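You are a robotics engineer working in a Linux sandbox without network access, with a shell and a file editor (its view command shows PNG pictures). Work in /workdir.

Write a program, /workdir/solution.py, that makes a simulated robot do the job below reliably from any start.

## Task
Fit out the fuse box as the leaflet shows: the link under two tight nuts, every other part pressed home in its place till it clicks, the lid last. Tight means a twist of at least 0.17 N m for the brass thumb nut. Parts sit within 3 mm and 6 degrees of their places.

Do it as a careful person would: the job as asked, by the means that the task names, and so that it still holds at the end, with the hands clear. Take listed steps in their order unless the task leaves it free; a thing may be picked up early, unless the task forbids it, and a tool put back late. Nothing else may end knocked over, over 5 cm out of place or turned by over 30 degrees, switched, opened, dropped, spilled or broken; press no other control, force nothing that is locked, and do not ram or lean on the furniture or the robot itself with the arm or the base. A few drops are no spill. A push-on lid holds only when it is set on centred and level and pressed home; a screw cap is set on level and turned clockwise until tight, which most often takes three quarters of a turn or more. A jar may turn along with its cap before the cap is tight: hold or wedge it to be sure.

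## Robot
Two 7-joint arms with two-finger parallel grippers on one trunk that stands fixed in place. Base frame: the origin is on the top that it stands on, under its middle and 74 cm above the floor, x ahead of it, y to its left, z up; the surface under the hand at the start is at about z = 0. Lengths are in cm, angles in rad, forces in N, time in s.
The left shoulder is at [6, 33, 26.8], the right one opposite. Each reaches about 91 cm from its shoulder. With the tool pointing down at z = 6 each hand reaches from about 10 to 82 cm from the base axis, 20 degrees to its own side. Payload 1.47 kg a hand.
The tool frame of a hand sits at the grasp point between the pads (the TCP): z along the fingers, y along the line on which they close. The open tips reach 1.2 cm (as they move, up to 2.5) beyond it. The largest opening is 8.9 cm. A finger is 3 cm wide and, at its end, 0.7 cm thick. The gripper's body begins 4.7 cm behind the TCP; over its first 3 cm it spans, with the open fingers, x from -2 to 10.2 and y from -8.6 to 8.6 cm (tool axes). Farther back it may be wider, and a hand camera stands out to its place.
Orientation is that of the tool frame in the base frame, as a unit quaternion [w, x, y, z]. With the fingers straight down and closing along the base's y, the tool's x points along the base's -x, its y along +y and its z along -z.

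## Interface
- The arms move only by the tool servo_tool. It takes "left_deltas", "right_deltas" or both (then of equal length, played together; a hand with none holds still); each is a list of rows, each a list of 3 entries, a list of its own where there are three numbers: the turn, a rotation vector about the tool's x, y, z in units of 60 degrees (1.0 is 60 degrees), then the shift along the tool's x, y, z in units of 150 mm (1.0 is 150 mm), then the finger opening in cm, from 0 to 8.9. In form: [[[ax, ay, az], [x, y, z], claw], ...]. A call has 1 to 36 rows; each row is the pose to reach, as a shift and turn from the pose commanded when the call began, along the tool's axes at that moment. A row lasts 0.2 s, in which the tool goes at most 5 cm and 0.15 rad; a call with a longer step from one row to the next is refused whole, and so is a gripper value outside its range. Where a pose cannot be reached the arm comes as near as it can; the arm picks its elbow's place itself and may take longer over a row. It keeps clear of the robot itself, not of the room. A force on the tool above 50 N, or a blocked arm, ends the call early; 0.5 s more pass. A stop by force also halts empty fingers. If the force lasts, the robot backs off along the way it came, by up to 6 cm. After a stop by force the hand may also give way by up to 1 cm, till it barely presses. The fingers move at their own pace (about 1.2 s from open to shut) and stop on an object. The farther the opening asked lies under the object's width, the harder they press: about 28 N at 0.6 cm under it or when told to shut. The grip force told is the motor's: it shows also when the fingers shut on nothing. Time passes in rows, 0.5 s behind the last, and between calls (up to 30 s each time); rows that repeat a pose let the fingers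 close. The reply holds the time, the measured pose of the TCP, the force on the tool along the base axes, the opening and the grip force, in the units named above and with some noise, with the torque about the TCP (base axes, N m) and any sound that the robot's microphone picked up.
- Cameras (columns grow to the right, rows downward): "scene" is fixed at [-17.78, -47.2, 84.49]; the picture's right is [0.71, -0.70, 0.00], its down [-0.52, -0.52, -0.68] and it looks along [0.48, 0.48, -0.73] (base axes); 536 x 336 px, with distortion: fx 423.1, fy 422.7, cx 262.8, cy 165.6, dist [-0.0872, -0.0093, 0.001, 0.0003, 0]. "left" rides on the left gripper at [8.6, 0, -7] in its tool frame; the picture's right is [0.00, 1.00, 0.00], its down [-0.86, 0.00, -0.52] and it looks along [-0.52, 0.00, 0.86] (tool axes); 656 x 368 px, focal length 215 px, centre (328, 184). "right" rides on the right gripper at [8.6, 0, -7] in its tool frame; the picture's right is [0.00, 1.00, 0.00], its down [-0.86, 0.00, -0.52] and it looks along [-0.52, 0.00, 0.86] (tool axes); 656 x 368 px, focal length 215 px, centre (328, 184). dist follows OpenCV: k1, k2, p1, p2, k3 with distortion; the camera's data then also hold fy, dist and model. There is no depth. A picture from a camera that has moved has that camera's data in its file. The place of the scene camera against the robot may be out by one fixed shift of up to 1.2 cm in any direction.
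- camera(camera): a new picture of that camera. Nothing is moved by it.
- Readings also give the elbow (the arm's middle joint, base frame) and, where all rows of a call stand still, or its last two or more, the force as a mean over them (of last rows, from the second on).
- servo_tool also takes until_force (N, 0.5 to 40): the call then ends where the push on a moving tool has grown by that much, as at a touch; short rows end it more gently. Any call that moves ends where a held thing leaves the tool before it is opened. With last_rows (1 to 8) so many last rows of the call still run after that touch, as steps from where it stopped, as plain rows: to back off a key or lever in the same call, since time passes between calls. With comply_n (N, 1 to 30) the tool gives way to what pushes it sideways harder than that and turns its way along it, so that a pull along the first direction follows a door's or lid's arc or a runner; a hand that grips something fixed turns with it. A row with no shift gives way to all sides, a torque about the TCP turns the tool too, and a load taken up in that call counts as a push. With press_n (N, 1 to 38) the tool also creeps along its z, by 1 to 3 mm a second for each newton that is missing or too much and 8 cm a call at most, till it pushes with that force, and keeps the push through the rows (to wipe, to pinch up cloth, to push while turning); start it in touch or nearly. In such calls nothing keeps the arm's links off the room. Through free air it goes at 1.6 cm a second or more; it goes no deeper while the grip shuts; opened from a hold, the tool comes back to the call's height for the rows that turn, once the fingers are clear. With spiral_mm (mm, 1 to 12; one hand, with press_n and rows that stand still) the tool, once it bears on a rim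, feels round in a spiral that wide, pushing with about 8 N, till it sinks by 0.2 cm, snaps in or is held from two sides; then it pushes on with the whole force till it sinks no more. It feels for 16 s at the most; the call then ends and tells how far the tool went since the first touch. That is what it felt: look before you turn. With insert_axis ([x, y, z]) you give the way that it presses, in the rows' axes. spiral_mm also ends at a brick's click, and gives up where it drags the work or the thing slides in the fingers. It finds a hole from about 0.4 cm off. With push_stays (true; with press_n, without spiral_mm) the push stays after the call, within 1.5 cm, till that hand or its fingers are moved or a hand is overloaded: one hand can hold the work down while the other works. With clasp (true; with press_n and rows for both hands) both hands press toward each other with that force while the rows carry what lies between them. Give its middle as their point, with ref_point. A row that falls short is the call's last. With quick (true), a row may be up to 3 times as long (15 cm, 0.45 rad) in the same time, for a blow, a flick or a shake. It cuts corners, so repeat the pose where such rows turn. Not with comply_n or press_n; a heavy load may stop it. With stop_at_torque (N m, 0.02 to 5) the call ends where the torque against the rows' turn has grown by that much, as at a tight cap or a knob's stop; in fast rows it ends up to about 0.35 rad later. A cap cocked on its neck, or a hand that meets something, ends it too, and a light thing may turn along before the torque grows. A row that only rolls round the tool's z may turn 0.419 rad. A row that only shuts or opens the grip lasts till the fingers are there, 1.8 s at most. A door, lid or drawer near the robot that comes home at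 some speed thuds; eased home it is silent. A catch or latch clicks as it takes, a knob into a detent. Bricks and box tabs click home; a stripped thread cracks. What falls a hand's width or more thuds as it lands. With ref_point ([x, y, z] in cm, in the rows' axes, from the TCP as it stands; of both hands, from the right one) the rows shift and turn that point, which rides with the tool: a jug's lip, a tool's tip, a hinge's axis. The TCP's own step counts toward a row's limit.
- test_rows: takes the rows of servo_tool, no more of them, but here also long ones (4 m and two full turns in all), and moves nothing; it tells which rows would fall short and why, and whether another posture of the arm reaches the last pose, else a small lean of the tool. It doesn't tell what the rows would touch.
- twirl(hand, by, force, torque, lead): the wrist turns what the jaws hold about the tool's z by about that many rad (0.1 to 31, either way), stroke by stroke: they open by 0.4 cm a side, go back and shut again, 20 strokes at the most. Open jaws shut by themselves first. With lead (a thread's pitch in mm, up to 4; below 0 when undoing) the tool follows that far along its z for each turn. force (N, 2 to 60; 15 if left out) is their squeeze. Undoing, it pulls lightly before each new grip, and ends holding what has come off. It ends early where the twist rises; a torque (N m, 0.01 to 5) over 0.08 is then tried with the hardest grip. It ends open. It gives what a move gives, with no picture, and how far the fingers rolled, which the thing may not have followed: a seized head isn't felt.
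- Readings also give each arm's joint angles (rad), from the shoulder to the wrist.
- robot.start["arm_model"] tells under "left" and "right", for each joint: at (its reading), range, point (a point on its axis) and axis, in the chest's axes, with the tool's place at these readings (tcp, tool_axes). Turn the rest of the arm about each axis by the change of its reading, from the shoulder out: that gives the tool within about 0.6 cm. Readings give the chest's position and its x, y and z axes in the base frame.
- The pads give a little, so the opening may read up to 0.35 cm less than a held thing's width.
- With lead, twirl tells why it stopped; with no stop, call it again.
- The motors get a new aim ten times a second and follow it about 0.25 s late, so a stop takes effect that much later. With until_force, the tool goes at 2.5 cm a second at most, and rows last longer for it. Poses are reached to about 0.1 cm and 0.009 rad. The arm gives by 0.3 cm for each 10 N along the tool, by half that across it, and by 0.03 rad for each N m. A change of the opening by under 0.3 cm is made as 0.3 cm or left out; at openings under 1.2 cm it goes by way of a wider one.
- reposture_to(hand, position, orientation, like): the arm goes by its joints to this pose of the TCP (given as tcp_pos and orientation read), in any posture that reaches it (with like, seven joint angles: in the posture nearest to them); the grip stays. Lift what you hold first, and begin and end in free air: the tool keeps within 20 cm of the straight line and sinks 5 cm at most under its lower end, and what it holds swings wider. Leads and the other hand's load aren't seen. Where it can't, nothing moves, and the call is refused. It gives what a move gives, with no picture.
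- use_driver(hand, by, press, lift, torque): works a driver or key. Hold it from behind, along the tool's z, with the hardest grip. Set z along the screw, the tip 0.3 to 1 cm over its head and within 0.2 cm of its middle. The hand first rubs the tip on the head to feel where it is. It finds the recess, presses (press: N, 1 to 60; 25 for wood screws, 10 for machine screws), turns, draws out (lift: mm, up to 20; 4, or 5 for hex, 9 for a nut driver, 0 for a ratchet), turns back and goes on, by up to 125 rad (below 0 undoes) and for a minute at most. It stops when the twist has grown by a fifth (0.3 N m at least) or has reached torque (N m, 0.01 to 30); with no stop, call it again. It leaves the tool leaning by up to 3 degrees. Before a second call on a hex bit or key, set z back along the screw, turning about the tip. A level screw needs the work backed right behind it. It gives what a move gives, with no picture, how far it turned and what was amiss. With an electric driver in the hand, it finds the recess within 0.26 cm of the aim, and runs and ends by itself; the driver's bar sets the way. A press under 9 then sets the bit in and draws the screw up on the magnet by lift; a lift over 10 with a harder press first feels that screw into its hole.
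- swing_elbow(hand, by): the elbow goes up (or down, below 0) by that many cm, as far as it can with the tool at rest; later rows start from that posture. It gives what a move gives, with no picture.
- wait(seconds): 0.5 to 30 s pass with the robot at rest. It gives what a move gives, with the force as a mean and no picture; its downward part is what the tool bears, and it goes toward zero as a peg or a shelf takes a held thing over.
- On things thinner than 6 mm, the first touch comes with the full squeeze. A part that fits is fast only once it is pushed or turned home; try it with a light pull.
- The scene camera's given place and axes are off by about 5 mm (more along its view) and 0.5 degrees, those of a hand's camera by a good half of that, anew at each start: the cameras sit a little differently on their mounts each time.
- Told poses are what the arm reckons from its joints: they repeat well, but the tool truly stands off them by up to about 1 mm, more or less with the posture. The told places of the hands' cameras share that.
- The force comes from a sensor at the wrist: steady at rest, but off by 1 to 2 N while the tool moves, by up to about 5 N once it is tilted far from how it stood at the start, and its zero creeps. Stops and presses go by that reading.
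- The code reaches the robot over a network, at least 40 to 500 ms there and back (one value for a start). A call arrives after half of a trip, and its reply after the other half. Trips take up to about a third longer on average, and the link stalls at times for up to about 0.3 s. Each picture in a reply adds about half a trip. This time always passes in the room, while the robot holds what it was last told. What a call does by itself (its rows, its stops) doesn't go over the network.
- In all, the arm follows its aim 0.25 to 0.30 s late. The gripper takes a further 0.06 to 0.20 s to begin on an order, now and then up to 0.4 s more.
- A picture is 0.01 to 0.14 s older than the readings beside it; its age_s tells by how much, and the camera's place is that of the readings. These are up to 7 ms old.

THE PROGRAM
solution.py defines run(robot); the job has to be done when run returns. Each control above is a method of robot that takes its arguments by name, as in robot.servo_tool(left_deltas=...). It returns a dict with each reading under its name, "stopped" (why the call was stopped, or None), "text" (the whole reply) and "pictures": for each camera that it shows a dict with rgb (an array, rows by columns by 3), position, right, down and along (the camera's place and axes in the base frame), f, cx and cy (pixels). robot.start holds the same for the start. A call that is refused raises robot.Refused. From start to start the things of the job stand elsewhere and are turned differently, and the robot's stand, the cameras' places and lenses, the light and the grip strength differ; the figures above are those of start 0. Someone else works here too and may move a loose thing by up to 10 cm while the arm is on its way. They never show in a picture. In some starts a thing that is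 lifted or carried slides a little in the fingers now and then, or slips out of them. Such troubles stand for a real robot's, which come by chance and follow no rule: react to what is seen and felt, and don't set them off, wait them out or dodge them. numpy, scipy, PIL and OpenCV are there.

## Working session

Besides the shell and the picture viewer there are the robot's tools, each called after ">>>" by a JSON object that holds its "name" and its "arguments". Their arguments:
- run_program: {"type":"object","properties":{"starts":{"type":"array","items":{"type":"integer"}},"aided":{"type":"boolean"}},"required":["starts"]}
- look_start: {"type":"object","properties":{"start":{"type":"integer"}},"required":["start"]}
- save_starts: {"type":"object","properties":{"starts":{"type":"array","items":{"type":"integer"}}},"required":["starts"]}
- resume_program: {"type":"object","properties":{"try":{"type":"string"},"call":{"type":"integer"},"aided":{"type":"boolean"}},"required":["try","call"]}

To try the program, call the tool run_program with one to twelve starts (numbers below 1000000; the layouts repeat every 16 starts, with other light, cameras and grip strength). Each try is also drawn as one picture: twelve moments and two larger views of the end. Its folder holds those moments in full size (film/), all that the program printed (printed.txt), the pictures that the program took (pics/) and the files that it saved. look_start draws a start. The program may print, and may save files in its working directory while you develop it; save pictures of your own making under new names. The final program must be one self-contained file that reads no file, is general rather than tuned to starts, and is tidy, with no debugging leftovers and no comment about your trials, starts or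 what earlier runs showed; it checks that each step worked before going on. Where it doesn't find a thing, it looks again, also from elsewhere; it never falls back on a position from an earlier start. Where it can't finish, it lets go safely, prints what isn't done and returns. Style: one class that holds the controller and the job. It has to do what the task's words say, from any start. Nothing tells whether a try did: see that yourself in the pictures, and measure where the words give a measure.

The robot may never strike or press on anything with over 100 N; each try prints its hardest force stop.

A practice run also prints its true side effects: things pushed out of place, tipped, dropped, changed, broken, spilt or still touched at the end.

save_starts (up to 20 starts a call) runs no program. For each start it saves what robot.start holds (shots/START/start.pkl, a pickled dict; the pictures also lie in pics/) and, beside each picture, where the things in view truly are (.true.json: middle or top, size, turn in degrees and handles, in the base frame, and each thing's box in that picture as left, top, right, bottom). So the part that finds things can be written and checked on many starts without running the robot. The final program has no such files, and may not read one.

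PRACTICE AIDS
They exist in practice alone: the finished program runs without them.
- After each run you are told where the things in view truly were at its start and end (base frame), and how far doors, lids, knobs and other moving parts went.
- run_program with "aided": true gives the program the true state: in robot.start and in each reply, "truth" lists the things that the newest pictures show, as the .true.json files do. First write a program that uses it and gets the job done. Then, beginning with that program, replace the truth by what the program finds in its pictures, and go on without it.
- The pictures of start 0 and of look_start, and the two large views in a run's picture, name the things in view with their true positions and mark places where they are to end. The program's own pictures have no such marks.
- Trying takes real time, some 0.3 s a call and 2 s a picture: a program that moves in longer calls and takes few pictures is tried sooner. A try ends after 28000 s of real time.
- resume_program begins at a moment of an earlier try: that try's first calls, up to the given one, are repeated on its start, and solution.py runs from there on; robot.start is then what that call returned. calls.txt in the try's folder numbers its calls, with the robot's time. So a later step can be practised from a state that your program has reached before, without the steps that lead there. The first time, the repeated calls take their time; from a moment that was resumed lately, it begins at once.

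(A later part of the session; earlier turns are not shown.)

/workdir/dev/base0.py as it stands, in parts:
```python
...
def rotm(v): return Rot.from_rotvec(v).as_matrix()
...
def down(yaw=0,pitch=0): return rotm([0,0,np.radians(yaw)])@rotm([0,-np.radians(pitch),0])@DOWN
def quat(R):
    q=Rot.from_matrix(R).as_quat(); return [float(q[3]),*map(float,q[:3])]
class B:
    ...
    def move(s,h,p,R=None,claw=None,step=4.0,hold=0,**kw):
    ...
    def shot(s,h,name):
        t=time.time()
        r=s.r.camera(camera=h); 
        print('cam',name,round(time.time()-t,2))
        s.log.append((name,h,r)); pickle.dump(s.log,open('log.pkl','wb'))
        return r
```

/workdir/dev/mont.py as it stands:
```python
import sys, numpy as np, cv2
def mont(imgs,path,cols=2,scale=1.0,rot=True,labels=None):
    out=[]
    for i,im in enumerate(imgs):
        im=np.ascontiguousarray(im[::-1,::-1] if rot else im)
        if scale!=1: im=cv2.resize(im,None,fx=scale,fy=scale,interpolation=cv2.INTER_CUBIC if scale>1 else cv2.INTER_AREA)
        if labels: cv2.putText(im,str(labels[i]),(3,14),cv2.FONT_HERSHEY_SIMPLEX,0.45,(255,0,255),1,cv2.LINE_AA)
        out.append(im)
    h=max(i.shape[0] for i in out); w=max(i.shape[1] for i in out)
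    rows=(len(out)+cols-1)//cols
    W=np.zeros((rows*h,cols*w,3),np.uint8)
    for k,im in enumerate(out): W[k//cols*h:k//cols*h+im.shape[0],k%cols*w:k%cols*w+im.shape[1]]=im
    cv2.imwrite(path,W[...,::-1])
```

View /workdir/v/a.png

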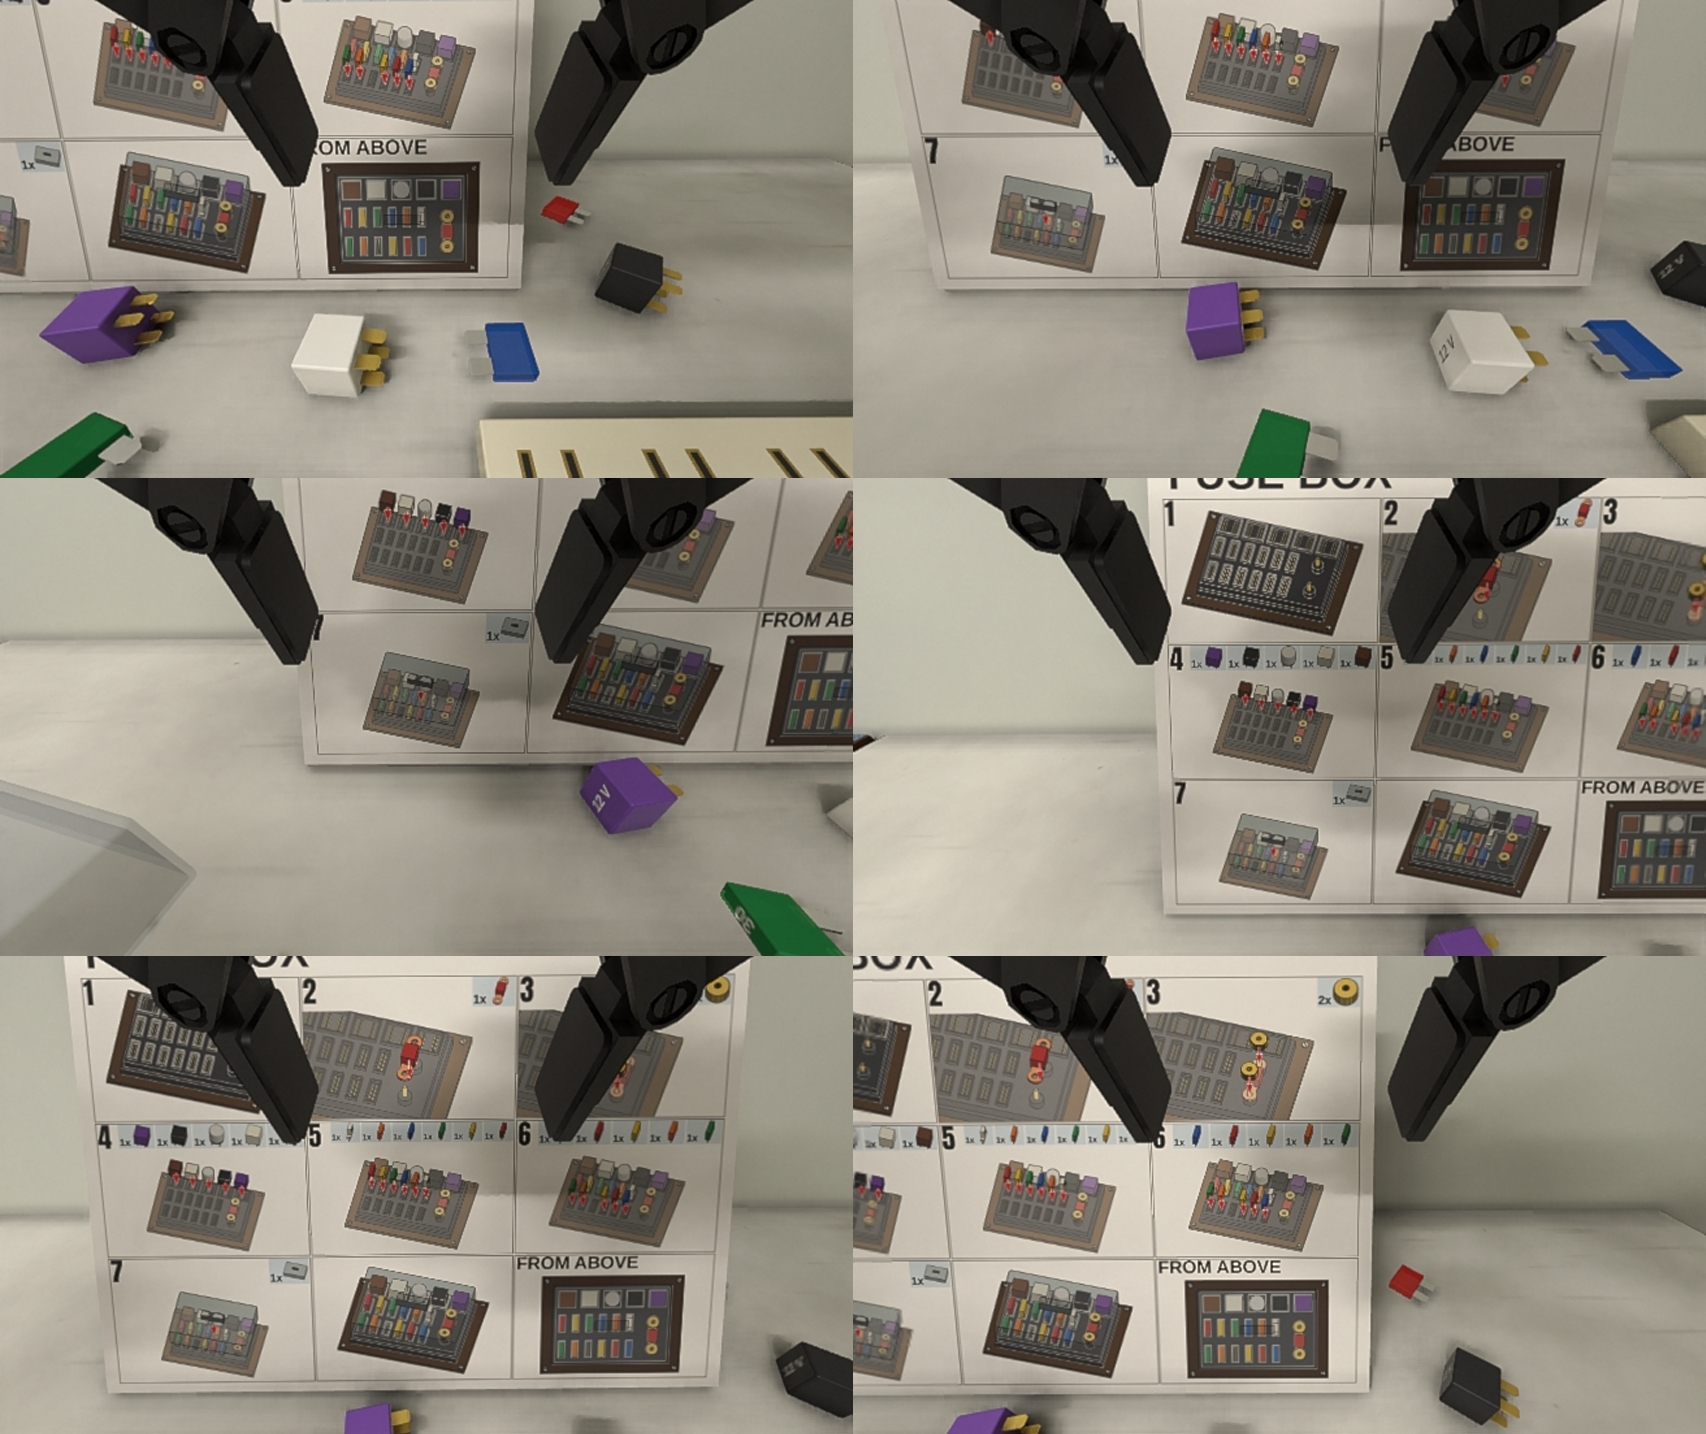

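View /workdir/v/b.png

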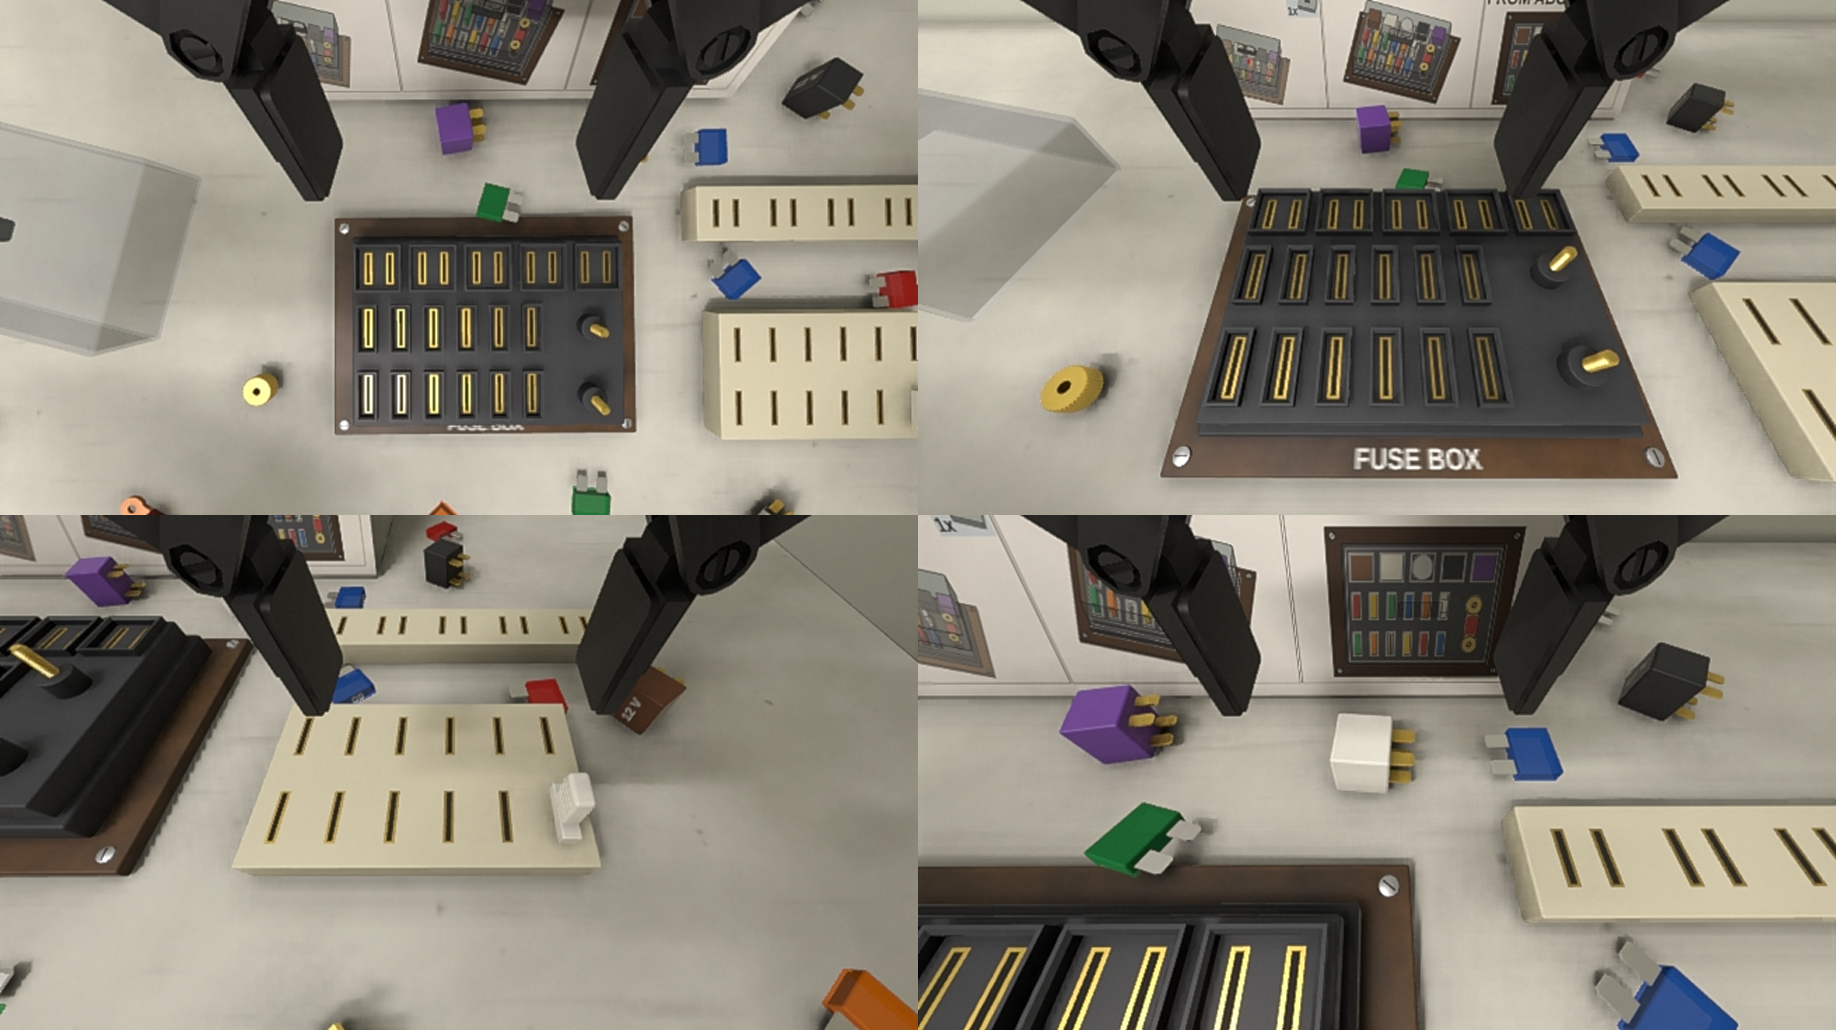

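```bash
cd /workdir
cat > dev/kin.py <<'E'
class Kin:
    def __init__(s,m,chest):
        s.at=np.array(m['at']); s.lo,s.hi=np.array(m['range']).T
        s.pt=np.array(m['point'])+chest; s.ax=np.array(m['axis']); s.ax/=np.linalg.norm(s.ax,axis=1)[:,None]
        s.tcp=np.array(m['tcp'])+chest; s.R=Rot.from_matrix(np.array(m['tool_axes']).T).as_matrix()
    def fk(s,q):
        Rs=Rot.from_rotvec(s.ax*(np.asarray(q)-s.at)[:,None]).as_matrix()
        R=np.eye(3); t=np.zeros(3); P=[];A=[]
        for i in range(7):
            P.append(R@s.pt[i]+t); A.append(R@s.ax[i])
            t=t+R@(s.pt[i]-Rs[i]@s.pt[i]); R=R@Rs[i]
        return R@s.tcp+t,R@s.R,np.array(P),np.array(A)
    def ik(s,p,R,q0,pref=None):
        q=np.array(q0,float)
        for it in range(80):
            t,M,P,A=s.fk(q)
            e=np.r_[(p-t)/30,Rot.from_matrix(R@M.T).as_rotvec()]
            J=np.vstack([np.cross(A,t-P).T/30,A.T])
            Ji=J.T@np.linalg.inv(J@J.T+1e-3*np.eye(6))
            g=np.zeros(7); g[2]=-q[2]*0.3
            dq=Ji@e+(np.eye(7)-Ji@J)@g*(it<60)
            q=np.clip(q+dq*min(1,0.4/max(1e-9,abs(dq).max())),s.lo+0.05,s.hi-0.05)
        return q,np.linalg.norm(e)
E
python3 - <<'E'
exec(open('dev/base0.py').read()); exec(open('dev/kin.py').read())
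np.set_printoptions(precision=2,suppress=True,linewidth=200)
S=pickle.load(open('shots/0/start.pkl','rb'))
K={h:Kin(S['arm_model'][h],np.array([0,0,26.8])) for h in ['left','right']}
for h in K:
    print(h,K[h].fk(np.zeros(7)))
def frame(z,x):
    z=np.array(z,float); z/=np.linalg.norm(z); x=np.array(x,float); x-=z*(x@z); x/=np.linalg.norm(x); return np.c_[x,np.cross(z,x),z]
c=0.7071
H=np.array([30,0,18.])
for h,sg in [('left',1),('right',-1)]:
  z=np.array([0,-sg*c,-c])
  for nm,x in [('A',[0,sg*c,-c]),('Aflip',[0,-sg*c,c]),('B-',[-1,0,0]),('B+',[1,0,0])]:
    R=frame(z,x)
    for j7 in [-2,0,2]:
        q,e=K[h].ik(H-2.5*z,R,[0.5,0,0,1.5,0,1.2,j7])
        print(h,nm,q,round(e,4))
E
```

```text
left (array([ -4.09,  33.  , 115.02]), array([[-1.,  0.,  0.],
       [-0., -1.,  0.],
       [ 0.,  0.,  1.]]), array([[  6.  ,  33.  ,  26.8 ],
       [  6.  ,  33.  ,  26.8 ],
       [  6.  ,  33.  ,  56.1 ],
       [ 11.25,  33.  ,  56.1 ],
       [  3.51,  33.  ,  90.35],
       [  3.51,  33.  ,  90.35],
       [ -4.09,  33.  , 100.04]]), array([[ 0.,  0., -1.],
       [-0.,  1.,  0.],
       [-0.,  0., -1.],
       [-0.,  1., -0.],
       [-0.,  0., -1.],
       [-0.,  1., -0.],
       [-0., -0., -1.]]))
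right (array([ -4.08, -33.  , 115.03]), array([[-1.,  0.,  0.],
       [-0., -1., -0.],
       [ 0., -0.,  1.]]), array([[  6.  , -33.  ,  26.8 ],
       [  6.  , -33.  ,  26.8 ],
       [  6.01, -33.01,  56.11],
       [ 11.25, -33.  ,  56.1 ],
       [  3.5 , -33.01,  90.35],
       [  3.5 , -33.01,  90.35],
       [ -4.09, -33.  , 100.05]]), array([[ 0.,  0.,  1.],
       [ 0.,  1.,  0.],
       [-0., -0.,  1.],
       [-0.,  1., -0.],
       [ 0.,  0.,  1.],
       [-0.,  1.,  0.],
       [ 0., -0.,  1.]]))
left A [ 2.03 -1.97 -1.34  2.73 -1.54  1.25 -3.  ] 0.1224
left A [ 0.73 -0.46  0.    2.76  1.19  0.6   1.36] 0.0
left A [ 0.73 -0.46 -0.    2.76  1.19  0.6   1.36] 0.0
left Aflip [ 0.73 -0.46 -0.    2.76  1.19  0.6  -1.78] 0.0
left Aflip [ 0.73 -0.46 -0.    2.76  1.19  0.6  -1.78] 0.0
left Aflip [ 0.74 -0.46 -0.01  2.76  1.18  0.6  -1.78] 0.0
left B- [ 1.41 -0.61 -0.65  2.83  0.69  0.31 -3.  ] 0.0068
left B- [ 1.41 -0.61 -0.65  2.83  0.69  0.31 -3.  ] 0.0066
left B- [ 0.73 -0.46  0.    2.76  1.19  0.6   2.93] 0.0
left B+ [ 0.73 -0.46  0.    2.76  1.19  0.6  -0.21] 0.0
left B+ [ 0.73 -0.46 -0.    2.76  1.19  0.6  -0.21] 0.0
left B+ [ 0.73 -0.46 -0.    2.76  1.19  0.6  -0.21] 0.0
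right A [ 2.03 -1.97 -1.34  2.73 -1.54  1.25 -3.  ] 0.1226
right A [ 0.73 -0.46  0.    2.76  1.19  0.6   1.36] 0.0
right A [ 0.73 -0.46 -0.    2.76  1.19  0.6   1.36] 0.0
right Aflip [ 0.73 -0.46 -0.    2.76  1.19  0.6  -1.78] 0.0
right Aflip [ 0.73 -0.46 -0.    2.76  1.19  0.6  -1.78] 0.0
right Aflip [ 0.74 -0.46 -0.01  2.76  1.18  0.6  -1.78] 0.0
right B- [ 1.4  -0.61 -0.65  2.83  0.69  0.31 -3.  ] 0.0068
right B- [ 1.4  -0.61 -0.65  2.83  0.69  0.31 -3.  ] 0.0066
right B- [ 0.73 -0.46  0.    2.76  1.19  0.6   2.93] 0.0
right B+ [ 0.73 -0.46  0.    2.76  1.19  0.6  -0.21] 0.0
right B+ [ 0.73 -0.46 -0.    2.76  1.19  0.6  -0.21] 0.0
right B+ [ 0.73 -0.46 -0.    2.76  1.19  0.6  -0.21] 0.0
```

```bash
cd /workdir; cat >> dev/base0.py <<'E'
def frame(z,x):
    z=np.array(z,float); z/=np.linalg.norm(z); x=np.array(x,float); x=x-z*(x@z); x/=np.linalg.norm(x); return np.c_[x,np.cross(z,x),z]
def look(cam,target,xh):
    along=np.array(target,float)-cam; along/=np.linalg.norm(along)
    C=frame(along,xh); R=C@rotm([0,np.radians(31.2),0])
    return np.array(cam)-R@[8.6,0,-7],R
E
sed -i "s/s.log.append((name,h,r))/s.log.append((name,h,r,dict(s.last)))/; s/print('cam',name,round(time.time()-t,2))/pass/" dev/base0.py
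cat >> dev/kin.py <<'E'
def goto(b,h,p,R):
    K=Kin(b.r.start['arm_model'][h],np.array([0,0,26.8])) if not hasattr(b,'K') else b.K[h]
    best=min((K.ik(np.array(p,float),R,[0.5,0,0,1.5,0,1.2,j7]) for j7 in (-2,0,2)),key=lambda a:a[1])
    b.last=b.r.reposture_to(hand=h,position=list(map(float,p)),orientation=quat(R),like=list(map(float,best[0])))
    print('goto',h,np.round(p,2),b.last[h+'_tcp_pos'],b.last[h+'_joint angles'],np.round(best[0],2),b.last['stopped'],b.last['time'])
E
cat dev/base0.py dev/kin.py > solution.py; cat >> solution.py <<'E'
def run(robot):
    b=B(robot)
    C=np.array([35,5,3.])
    park={'left':[30,40,30],'right':[30,-40,30]}
    b.move('left',park['left']); b.move('right',park['right'])
    for h in ['left','right']:
        for yaw,pitch,d,off in [(0,0,17,0),(0,-25,17,0),(0,-25,12,4),(0,-25,12,-4),(0,10,20,0),(90,0,17,0),(90,-25,15,0),(-90,0,17,0),(-90,-25,15,0),(180,-15,17,0),(45,-10,15,0),(-45,-10,15,0)]:
            R=down(yaw,pitch); along=R@[-0.518,0,0.855]
            cam=C+[0,off,0]-along*d
            p=cam-R@[8.6,0,-7]
            try:
                if pitch==0 or yaw in(180,45,-45): goto(b,h,p+[0,0,6],R)
                b.move(h,p,R); b.shot(h,f'box_{h}_{yaw}_{pitch}_{d}_{off}')
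            except robot.Refused as e: print('refused',e)
        goto(b,h,park[h],down())
    c=0.7071; H=np.array([28,0,22.])
    zA=np.array([0,-c,-c]); zB=np.array([0,c,-c])
    RA=frame(zA,zB); RB=frame(zB,[1,0,0])
    goto(b,'left',H-zA*2.0+zB*1.5,RA)
    b.shot('left','open')
    for w in [7,5,4,2.9]:
        b.move('left',H-zA*2.0+zB*1.5,RA,claw=w,hold=3); b.shot('left',f'w{w}')
    goto(b,'right',H-zB*10,RB)
    b.move('right',H-zB*10,RB,claw=2.2,hold=5)
    b.shot('left','far');b.shot('right','far');b.shot('scene','far')
    for d in [6,4,3,2.7]:
        r=b.move('right',H-zB*d,RB)
        print(r['text'].split('right_elbow')[1][:300], r['right_wrist_force'])
        b.shot('left',f'd{d}');b.shot('right',f'd{d}')
    b.move('right',H-zB*10,RB)
    # views of the left gripper by the right camera
    for w in [8.9,4.0,0.9]:
        b.move('left',H,down(90),claw=w,hold=5)
        for nm,cam in [('a',H+[0,-22,4]),('b',H+[-14,-14,2]),('c',H+[17,-12,2])]:
            p,R=look(cam,H+[0,0,5],[0,0,-1])
            try:
                goto(b,'right',p,R); b.shot('right',f'grip{w}{nm}')
            except robot.Refused as e: print('refused',e)
E
```

```text
(no output)
```

>>> {"name": "run_program", "arguments": {"starts": [0]}}

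```text
start 0: the program ran to its end; ended at 204 s after 111 calls; force stops 3, the hardest at 52 N; side effects: none; picture: runs/003_start0/film.png
truly, at the start (base frame, cm): copper link middle [18.3, 30.5, 0.8], turned -32.0 degrees; brass thumb nut middle [29.8, 21.4, 0.8], turned -161.0 degrees; brass thumb nut middle [26.3, 45.8, 0.8], turned -143.0 degrees; brown relay middle [36.9, -38.3, 1.4], turned -52.0 degrees; white relay middle [49.0, -8.0, 1.4], turned -95.0 degrees; round flasher middle [18.2, -20.5, 1.4], turned -172.0 degrees; black relay middle [53.7, -25.0, 1.4], turned -124.0 degrees; purple relay middle [51.0, 4.8, 1.4], turned -80.0 degrees; red fuse middle [37.5, -31.3, 0.5], turned 98.0 degrees; yellow fuse middle [15.6, -12.3, 0.5], turned -18.0 degrees; green fuse middle [20.5, -5.8, 0.5], turned -5.0 degrees; blue fuse middle [49.7, -15.7, 0.5], turned 91.0 degrees; orange fuse middle [17.8, 6.5, 0.5], turned -134.0 degrees; green fuse middle [44.9, 1.6, 1.0], turned 0.0 degrees; yellow fuse middle [13.6, -3.4, 0.5], turned -142.0 degrees; red fuse middle [62.9, -24.5, 0.5], turned -133.0 degrees
truly, at the end (base frame, cm): copper link middle [18.3, 30.5, 0.8], turned -32.0 degrees; brass thumb nut middle [29.8, 21.4, 0.8], turned -161.0 degrees; brass thumb nut middle [26.3, 45.8, 0.8], turned -143.0 degrees; brown relay middle [36.9, -38.3, 1.4], turned -52.0 degrees; white relay middle [49.0, -8.0, 1.4], turned -95.0 degrees; round flasher middle [18.2, -20.5, 1.4], turned -172.0 degrees; black relay middle [53.7, -25.0, 1.4], turned -124.0 degrees; purple relay middle [51.0, 4.8, 1.4], turned -80.0 degrees; red fuse middle [37.5, -31.3, 0.5], turned 98.0 degrees; yellow fuse middle [15.6, -12.3, 0.5], turned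 -18.0 degrees; green fuse middle [20.5, -5.8, 0.5], turned -5.0 degrees; blue fuse middle [49.7, -15.7, 0.5], turned 91.0 degrees; orange fuse middle [17.8, 6.5, 0.5], turned -134.0 degrees; green fuse middle [44.9, 1.6, 1.0], turned 0.0 degrees; orange fuse middle [19.8, -42.1, 0.5], turned 125.0 degrees; yellow fuse middle [13.6, -3.4, 0.5], turned -142.0 degrees
0.3, 0.1, 0.3]
move right [28.   -2.83 24.83] -> [28.06, -2.9, 24.84] None t 155.4 real 0.31 []
: [-6.11, -41.01, 52.8]
right joints allow a turn about the tool's z of: [3.142, -4.538]
chest position: [-0.0, 0.01, 26.81]
chest axes: [[1.0, 0.0, 0.0], [0.0, 1.0, 0.0], [0.0, 0.0, 1.0]]
stops so far: 3, the hardest at 52 N [0.3, 0.2, 0.4]
move right [28.   -2.12 24.12] -> [27.94, -2.04, 24.21] None t 158.2 real 0.3 []
: [-5.1, -40.61, 53.3]
right joints allow a turn about the tool's z of: [3.142, -4.538]
chest position: [-0.0, 0.01, 26.81]
chest axes: [[1.0, 0.0, 0.0], [0.0, 1.0, 0.0], [0.0, 0.0, 1.0]]
stops so far: 3, the hardest at 52 N [0.4, -0.2, 0.3]
move right [28.   -1.91 23.91] -> [28.05, -2.0, 23.86] None t 160.9 real 0.29 []
: [-4.92, -40.39, 53.5]
right joints allow a turn about the tool's z of: [3.142, -4.538]
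chest position: [-0.0, 0.01, 26.81]
chest axes: [[1.0, 0.0, 0.0], [0.0, 1.0, 0.0], [0.0, 0.0, 1.0]]
stops so far: 3, the hardest at 52 N [0.4, 0.2, 0.4]
move right [28.   -7.07 29.07] -> [27.95, -7.02, 29.07] None t 164.0 real 0.38 []
move left [28.  0. 22.] -> [27.99, 1.44, 22.11] None t 167.5 real 1.0 []
goto right [ 28.   -11.74  30.2 ] [28.03, -11.75, 30.17] [0.059, -0.915, -0.009, 2.847, 1.105, 1.353, 1.278] [ 0.06 -0.92 -0.01  2.85  1.11  1.35  1.27] None 170.1
goto right [20.91 -7.09 29.25] [20.9, -7.1, 29.25] [0.429, -1.36, 0.295, 2.958, -2.196, -0.463, -0.724] [ 1.63 -1.97 -0.4   3.11 -1.34  1.1  -2.09] None 175.9
refused it found no way there; nothing moved
move left [28.  0. 22.] -> [27.98, 1.43, 22.12] None t 179.0 real 0.38 []
refused it found no way there; nothing moved
goto right [20.91 -7.09 29.25] [20.9, -7.09, 29.26] [0.428, -1.358, 0.295, 2.958, -2.196, -0.463, -0.724] [ 1.63 -1.97 -0.4   3.11 -1.34  1.1  -2.09] None 180.9
goto right [36.99 -6.35 29.18] [37.0, -6.34, 29.13] [0.216, 0.246, 0.016, 1.84, 0.82, 1.911, 0.768] [ 0.23  0.25 -0.    1.83  0.82  1.92  0.77] None 186.4
move left [28.  0. 22.] -> [27.98, 1.43, 22.12] None t 189.1 real 0.46 []
goto right [ 28.   -11.74  30.2 ] [28.03, -11.75, 30.19] [0.061, -0.909, -0.012, 2.845, 1.105, 1.354, 1.276] [ 0.06 -0.92 -0.01  2.85  1.11  1.35  1.27] None 191.6
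goto right [20.91 -7.09 29.25] [20.87, -7.07, 29.27] [0.421, -1.365, 0.295, 2.964, -2.178, -0.466, -0.745] [ 1.63 -1.97 -0.4   3.11 -1.34  1.1  -2.09] None 197.5
goto right [36.99 -6.35 29.18] [36.99, -6.34, 29.18] [0.218, 0.248, 0.014, 1.834, 0.819, 1.915, 0.766] [ 0.23  0.25 -0.    1.83  0.82  1.92  0.77] None 202.9
```

```bash
cd /workdir; grep -v "^chest\|^right joints\|^stops\|^:" runs/003_start0/printed.txt | cut -c1-170 | head -64 | grep -n -B1 -A1 "force\|refus\|block"; python3 - <<'E'
import sys; sys.path.insert(0,'dev')
from mont import *
import pickle
L=pickle.load(open('runs/003_start0/log.pkl','rb'))
print([l[0] for l in L])
S=[l for l in L if not l[0].startswith('box') and l[0][0]!='w' and l[0] not in('open','d6','d4','d3')]
mont([r['pictures'][h]['rgb'] for n,h,r,_ in S],'v/a.png',3,1.0,labels=[l[0]+l[1] for l in S])
E
```

```text
6-move left [38.54  9.    4.95] -> [38.6, 8.79, 5.29] None t 14.7 real 0.37 []
7:move left [38.54  1.    4.95] -> [38.61, 8.56, 5.2] stopped in row 2 (left hand): the force on the tool passed its limit at 52 N (the readings are from after the stop); t
8-move left [31.51  5.   12.64] -> [31.42, 4.9, 12.55] None t 20.1 real 0.56 []
--
24-move right [38.    5.    9.92] -> [38.0, 4.99, 10.07] None t 71.7 real 0.42 []
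25:move right [38.54  9.    4.95] -> [38.51, 8.63, 5.18] stopped in row 2 (right hand): the force on the tool passed its limit at 50 N (the readings are from after the stop)
26:move right [38.54  1.    4.95] -> [38.32, 8.25, 5.36] stopped in row 2 (right hand): the force on the tool passed its limit at 50 N (the readings are from after the stop)
27-move right [31.51  5.   12.64] -> [31.5, 4.88, 12.67] None t 79.3 real 0.54 []
--
55-goto right [20.91 -7.09 29.25] [20.9, -7.1, 29.25] [0.429, -1.36, 0.295, 2.958, -2.196, -0.463, -0.724] [ 1.63 -1.97 -0.4   3.11 -1.34  1.1  -2.09] None 175.9
56:refused it found no way there; nothing moved
57-move left [28.  0. 22.] -> [27.98, 1.43, 22.12] None t 179.0 real 0.38 []
58:refused it found no way there; nothing moved
59-goto right [20.91 -7.09 29.25] [20.9, -7.09, 29.26] [0.428, -1.358, 0.295, 2.958, -2.196, -0.463, -0.724] [ 1.63 -1.97 -0.4   3.11 -1.34  1.1  -2.09] None 180.9
['box_left_0_0_17_0', 'box_left_0_-25_17_0', 'box_left_0_-25_12_4', 'box_left_0_-25_12_-4', 'box_left_0_10_20_0', 'box_left_90_0_17_0', 'box_left_90_-25_15_0', 'box_left_-90_0_17_0', 'box_left_-90_-25_15_0', 'box_left_180_-15_17_0', 'box_left_45_-10_15_0', 'box_left_-45_-10_15_0', 'box_right_0_0_17_0', 'box_right_0_-25_17_0', 'box_right_0_-25_12_4', 'box_right_0_-25_12_-4', 'box_right_0_10_20_0', 'box_right_90_0_17_0', 'box_right_90_-25_15_0', 'box_right_-90_0_17_0', 'box_right_-90_-25_15_0', 'box_right_180_-15_17_0', 'box_right_45_-10_15_0', 'box_right_-45_-10_15_0', 'open', 'w7', 'w5', 'w4', 'w2.9', 'far', 'far', 'far', 'd6', 'd6', 'd4', 'd4', 'd3', 'd3', 'd2.7', 'd2.7', 'grip8.9a', 'grip8.9b', 'grip4.0b', 'grip4.0c', 'grip0.9a', 'grip0.9b', 'grip0.9c']
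```

View /workdir/v/a.png

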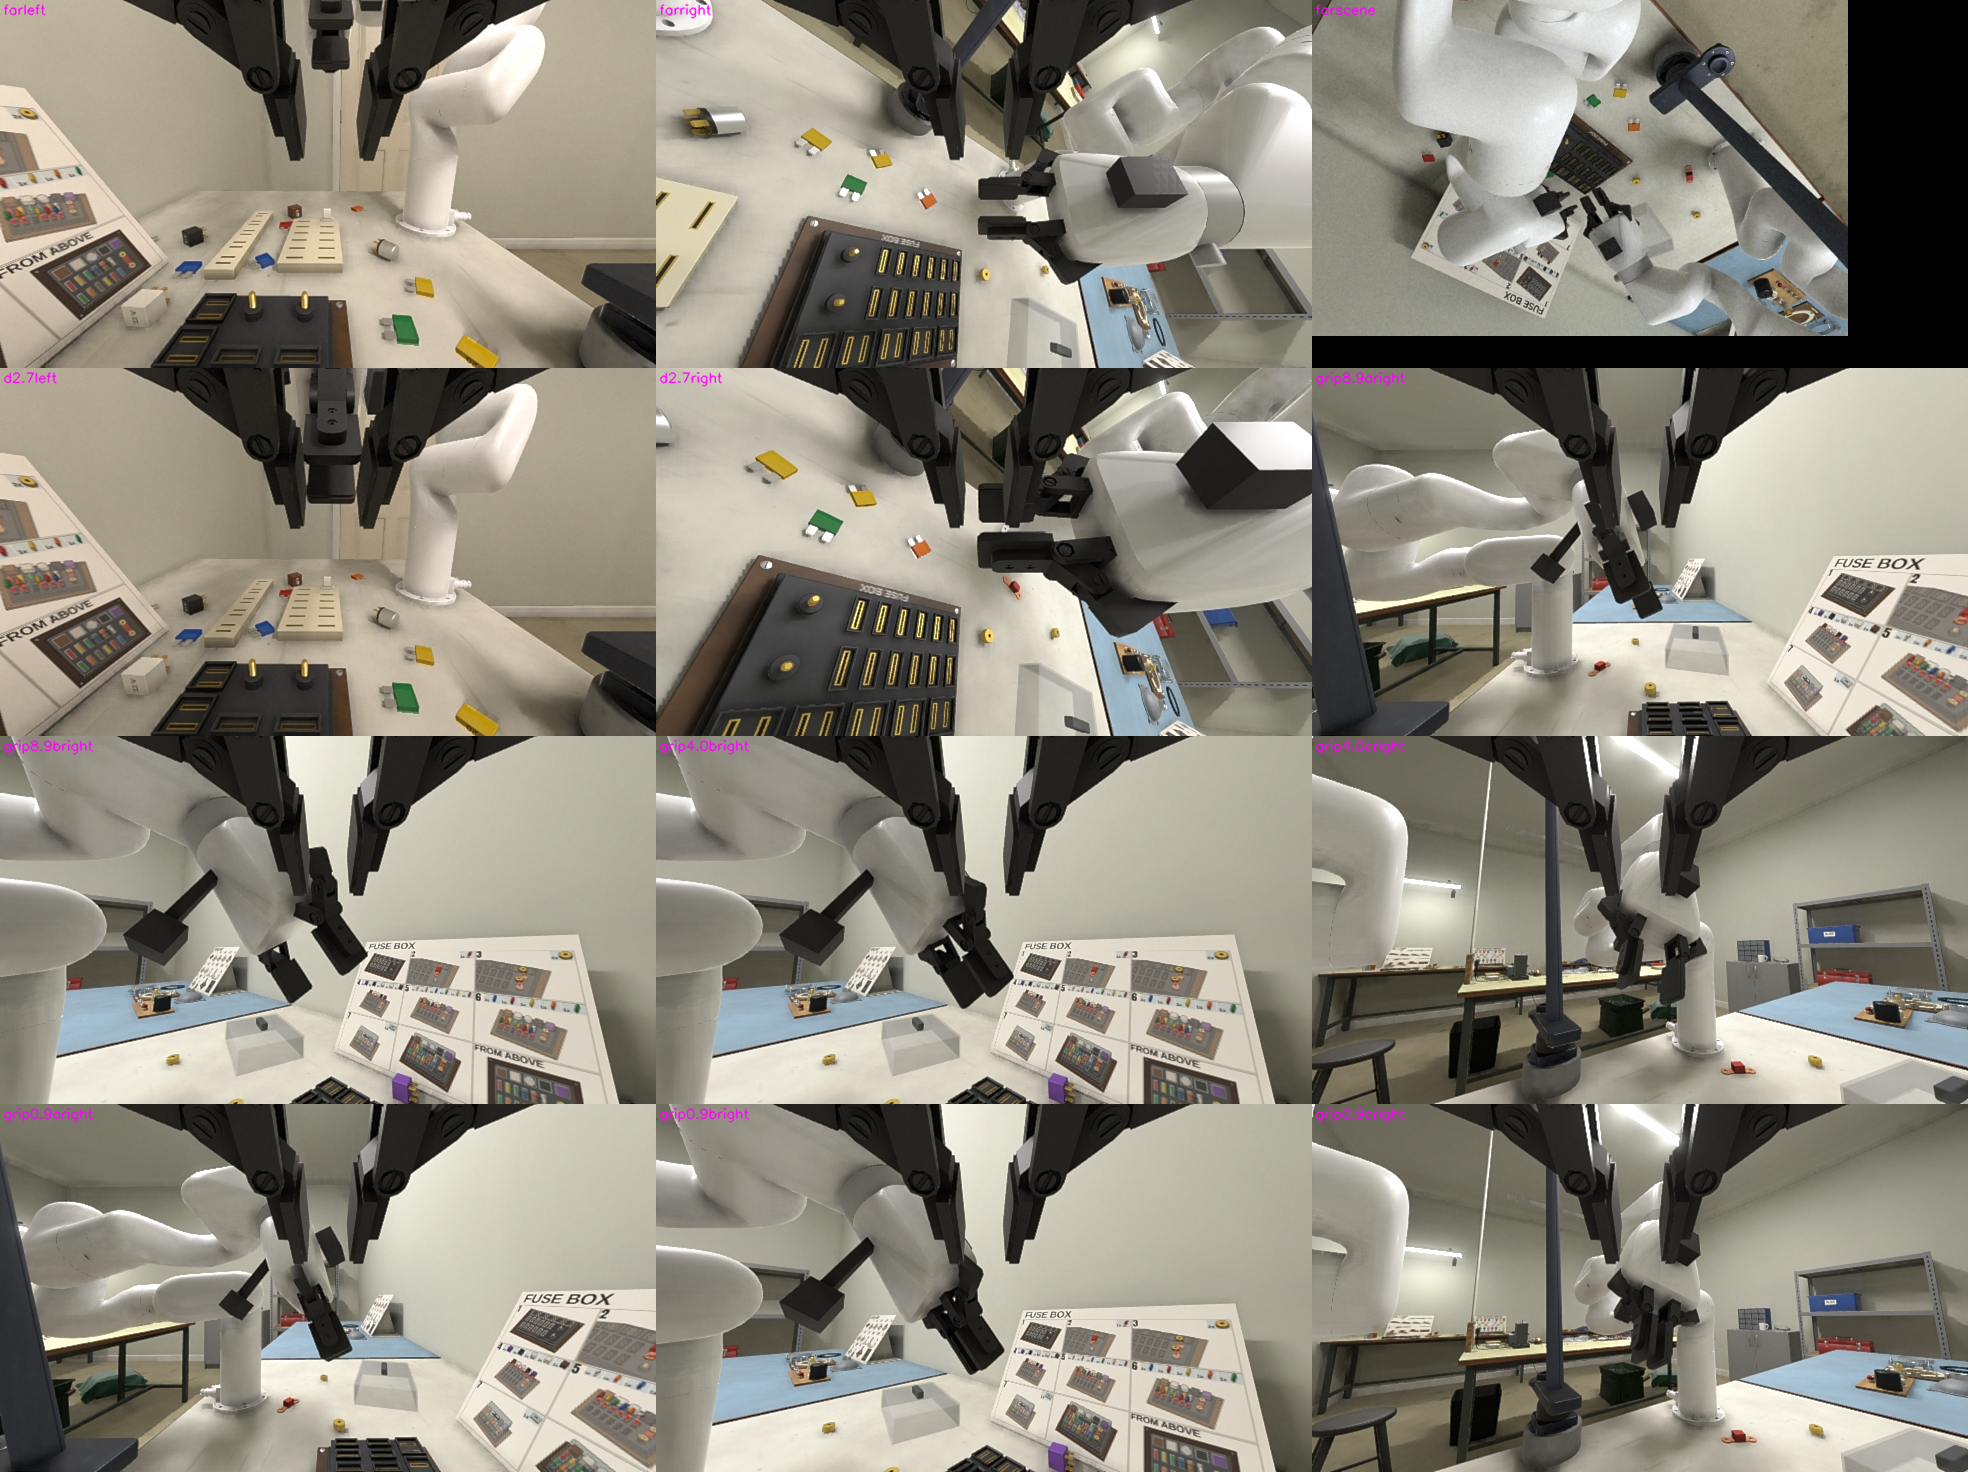

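```bash
cd /workdir; cat > dev/cv0.py <<'E'
import numpy as np, cv2, pickle, sys
from scipy.spatial.transform import Rotation as Rot
from scipy.optimize import least_squares
sys.path.insert(0,'/workdir/dev')
from mont import mont
np.set_printoptions(precision=3,suppress=True,linewidth=200)
def campose(p,d=np.zeros(6)):
    R=Rot.from_matrix(np.c_[p['right'],p['down'],p['along']]).as_matrix(); t=np.array(p['position'])
    return t+R@d[:3],R@Rot.from_rotvec(d[3:6]).as_matrix()
def proj(p,X,d=np.zeros(6),f=None):
    t,R=campose(p,d); Y=(np.asarray(X)-t)@R
    return Y[...,:2]/Y[...,2:]*(f or p['f'])+[p['cx'],p['cy']]
def back(p,uv,z,d=np.zeros(6)):
    t,R=campose(p,d); uv=np.atleast_2d(uv); r=np.c_[(uv-[p['cx'],p['cy']])/p['f'],np.ones(len(uv))]@R.T
    return t+r*((z-t[2])/r[:,2])[:,None]
def ortho(p,x0,x1,y0,y1,z,res,d=np.zeros(6)):
    xs=np.arange(x1,x0,-res); ys=np.arange(y1,y0,-res); X,Y=np.meshgrid(xs,ys,indexing='ij')
    uv=proj(p,np.stack([X,Y,X*0+z],-1),d).astype(np.float32)
    return cv2.remap(p['rgb'],uv[...,0],uv[...,1],cv2.INTER_CUBIC)
E
cat > dev/ba.py <<'E'
from cv0 import *
L=[l for l in pickle.load(open('/workdir/runs/003_start0/log.pkl','rb')) if l[0].startswith('box') and '_12_' not in l[0]]
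def slots(p):
    im=p['rgb'].astype(np.float32); g=np.clip(np.minimum(im[...,0],im[...,1]*1.15)-im[...,2]-8,0,None)
    m=(g>18).astype(np.uint8)
    cs,_=cv2.findContours(m,cv2.RETR_EXTERNAL,cv2.CHAIN_APPROX_NONE); out=[]
    for c in cs:
        P=back(p,c[:,0].astype(float),3.0)[:,:2]
        (cx,cy),(a,b),_=cv2.minAreaRect(P.astype(np.float32))
        if 2.0<max(a,b)<3.3 and 0.3<min(a,b)<1.0 and 25<cx<44 and -4<cy<15:
            M=np.zeros_like(m); cv2.drawContours(M,[c],0,1,-1); M=cv2.dilate(M,np.ones((3,3)))
            v,u=np.nonzero(M); Q=back(p,np.c_[u,v].astype(float),3.0); w=np.minimum(g[v,u],np.percentile(g[v,u],80))
            c3=(Q*w[:,None]).sum(0)/w.sum(); out.append(proj(p,c3))
    return np.array(out)
obs=[(h,r['pictures'][h],slots(r['pictures'][h])) for n,h,r,_ in L]
print([len(o[2]) for o in obs])
P0=back(obs[1][1],obs[1][2],3.0); P0=P0[np.lexsort((P0[:,1],np.round(P0[:,0]/2.4)))]; print(len(P0))
n=len(P0); x=np.r_[np.zeros(13),P0.ravel()]
for it in range(3):
    P=x[13:].reshape(-1,3); M=[]
    for h,p,uv in obs:
        d=x[:6] if h=='left' else x[6:12]
        D=np.linalg.norm(proj(p,P,d)[:,None]-uv[None],axis=2); j=D.argmin(1); ok=D.min(1)<[9,4,2][it]
        M.append((ok,uv[j]))
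    def res(x):
        P=x[13:].reshape(-1,3)
        return np.concatenate([(proj(p,P[ok],x[:6] if h=='left' else x[6:12],215.1+x[12])-uv[ok]).ravel() for (h,p,_),(ok,uv) in zip(obs,M)])
    s=least_squares(res,x,loss='soft_l1',f_scale=0.5); x=s.x; print(len(s.fun),np.std(s.fun),np.median(abs(s.fun)))
print(x[:6],x[6:12],x[12]); P=x[13:].reshape(-1,3); print(P[np.lexsort((P[:,1],np.round(P[:,0]/2.4)))])
for (h,p,_),(ok,uv),l in zip(obs,M,L):
    e=proj(p,P[ok],x[:6] if h=='left' else x[6:12],215.1+x[12])-uv[ok]; print(l[0],ok.sum(),e.mean(0),e.std(0))
np.save('/workdir/dev/cal0.npy',x[:13])
E
cd dev; python3 ba.py
```

```text
[21, 19, 18, 20, 21, 15, 20, 20, 21, 19, 18, 19, 20, 20, 20, 15, 20, 20, 21, 20]
19
696 0.8993564346220427 0.5658990246007676
426 0.6727452380038959 0.3461139444096659
50 0.4832512297774543 0.21432533303637058
[ 0.051  0.01   2.995 -0.013  0.017  0.002] [ 0.258  0.601  2.605  0.036 -0.014  0.087] -59.348798314246935
[[-242620.86   783866.527 -686515.989]
 [     25.449       6.625       0.855]
 [     27.107       8.541       0.585]
 [     29.545       0.098       3.144]
 [     29.006       4.044       1.714]
 [     33.81        2.39       -0.396]
 [     35.349       1.723       3.933]
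 [     35.305       4.46        3.829]
 [     36.346       4.718       4.207]
 [     35.527       7.346       3.906]
 [     37.534       5.008      11.214]
 [     40.065      -0.655       3.539]
 [     40.03        1.97        3.545]
 [     39.938       2.254       9.834]
 [     39.987       3.677       3.61 ]
 [     39.982       6.251       3.588]
 [     39.972       7.938       3.612]
 [     39.968      10.57        3.583]
 [     45.481      -2.365       3.489]]
box_left_0_0_17_0 1 [0.318 0.309] [0. 0.]
box_left_0_-25_17_0 1 [-0.01  -0.706] [0. 0.]
box_left_0_10_20_0 2 [ 0.055 -0.909] [0.154 1.163]
box_left_90_0_17_0 2 [-0.162  0.055] [0.047 0.158]
box_left_90_-25_15_0 1 [ 0.018 -0.327] [0. 0.]
box_left_-90_0_17_0 0 [nan nan] [nan nan]
box_left_-90_-25_15_0 1 [ 0.161 -0.377] [0. 0.]
box_left_180_-15_17_0 2 [-0.258  0.379] [0.143 0.135]
box_left_45_-10_15_0 1 [-0.182  0.665] [0. 0.]
box_left_-45_-10_15_0 1 [ 0.581 -0.087] [0. 0.]
box_right_0_0_17_0 2 [-0.229  0.175] [0.326 0.022]
box_right_0_-25_17_0 2 [-0.582  0.312] [0.507 0.028]
box_right_0_10_20_0 2 [ 0.117 -0.12 ] [0.114 0.095]
box_right_90_0_17_0 2 [ 0.011 -0.535] [0.088 0.435]
box_right_90_-25_15_0 1 [ 0.775 -0.103] [0. 0.]
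box_right_-90_0_17_0 1 [ 0.603 -0.256] [0. 0.]
box_right_-90_-25_15_0 1 [-0.047 -0.169] [0. 0.]
box_right_180_-15_17_0 1 [0.271 0.457] [0. 0.]
box_right_45_-10_15_0 0 [nan nan] [nan nan]
box_right_-45_-10_15_0 1 [-0.882  0.071] [0. 0.]/workdir/dev/ba.py:31: RuntimeWarning: Mean of empty slice.
  e=proj(p,P[ok],x[:6] if h=='left' else x[6:12],215.1+x[12])-uv[ok]; print(l[0],ok.sum(),e.mean(0),e.std(0))
numpy/_core/_methods.py:136: RuntimeWarning: invalid value encountered in divide
  ret = um.true_divide(
numpy/_core/_methods.py:222: RuntimeWarning: Degrees of freedom <= 0 for slice
  ret = _var(a, axis=axis, dtype=dtype, out=out, ddof=ddof,
numpy/_core/_methods.py:180: RuntimeWarning: invalid value encountered in divide
  arrmean = um.true_divide(arrmean, div, out=arrmean,
numpy/_core/_methods.py:211: RuntimeWarning: invalid value encountered in divide
  ret = um.true_divide(
```

```bash
cd /workdir/dev; sed -i 's/,3\.0)/,3.6)/g; s/P0=back(obs\[1\]\[1\],obs\[1\]\[2\],3.6)/P0=back(obs[0][1],obs[0][2],3.6)/; s/\[9,4,2\]/[9,5,3]/' ba.py; python3 ba.py 2>&1 | head -50
```

```text
[21, 19, 18, 20, 21, 15, 20, 20, 21, 19, 18, 19, 20, 20, 20, 15, 20, 20, 21, 20]
21
756 0.906489786898914 0.5690754354484824
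706 0.8178701614407314 0.49649198827083296
334 0.6268464060976033 0.3323059326113622
[ 0.188  0.422  0.929  0.021  0.005 -0.003] [ 0.054  0.446  0.96   0.026 -0.001  0.007] -16.052207671717227
[[-221649.423  724005.708 -632640.406]
 [  -5237.765    5555.094  -11741.066]
 [     30.284       2.03        3.622]
 [     30.272       4.562       3.575]
 [     30.244       7.081       3.591]
 [     30.279       9.685       3.616]
 [     35.24       -0.464       3.736]
 [     35.282       2.027       3.626]
 [     35.28        4.542       3.655]
 [     35.284       7.04        3.647]
 [     35.268       9.557       3.72 ]
 [     35.294      12.065       3.753]
 [     40.083      -2.295       3.516]
 [     39.979      -0.596       3.56 ]
 [     39.957       1.968       3.548]
 [     39.929       3.659       3.579]
 [     39.936       6.213       3.589]
 [     39.908       7.911       3.623]
 [     39.916      10.479       3.634]
 [   2001.894    1175.943    3298.75 ]
 [   2467.29     7130.38    -6324.98 ]]
box_left_0_0_17_0 12 [0.334 0.426] [0.369 0.206]
box_left_0_-25_17_0 9 [0.236 0.013] [0.323 0.184]
box_left_0_10_20_0 14 [ 0.326 -0.386] [0.311 0.31 ]
box_left_90_0_17_0 13 [-0.129  0.218] [0.378 0.236]
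box_left_90_-25_15_0 7 [-0.26   0.154] [0.368 0.264]
box_left_-90_0_17_0 6 [-0.514 -0.224] [0.303 0.25 ]
box_left_-90_-25_15_0 5 [-0.052 -0.968] [0.196 0.383]
box_left_180_-15_17_0 11 [-0.781  0.296] [0.428 0.407]
box_left_45_-10_15_0 8 [-0.067  0.093] [0.337 0.384]
box_left_-45_-10_15_0 7 [ 0.376 -0.751] [0.368 0.392]
box_right_0_0_17_0 10 [-0.39   0.118] [0.553 0.252]
box_right_0_-25_17_0 5 [-0.653  0.197] [0.236 0.119]
box_right_0_10_20_0 12 [-0.277 -0.06 ] [0.233 0.395]
box_right_90_0_17_0 10 [ 0.275 -0.867] [0.308 0.71 ]
box_right_90_-25_15_0 6 [ 0.35  -1.447] [0.731 0.576]
box_right_-90_0_17_0 8 [0.231 0.507] [0.321 0.473]
box_right_-90_-25_15_0 5 [0.251 0.232] [0.325 0.447]
box_right_180_-15_17_0 8 [1.397 0.243] [0.504 0.543]
box_right_45_-10_15_0 5 [-0.821  0.02 ] [0.973 0.21 ]
box_right_-45_-10_15_0 6 [0.013 0.238] [0.491 0.433]
```

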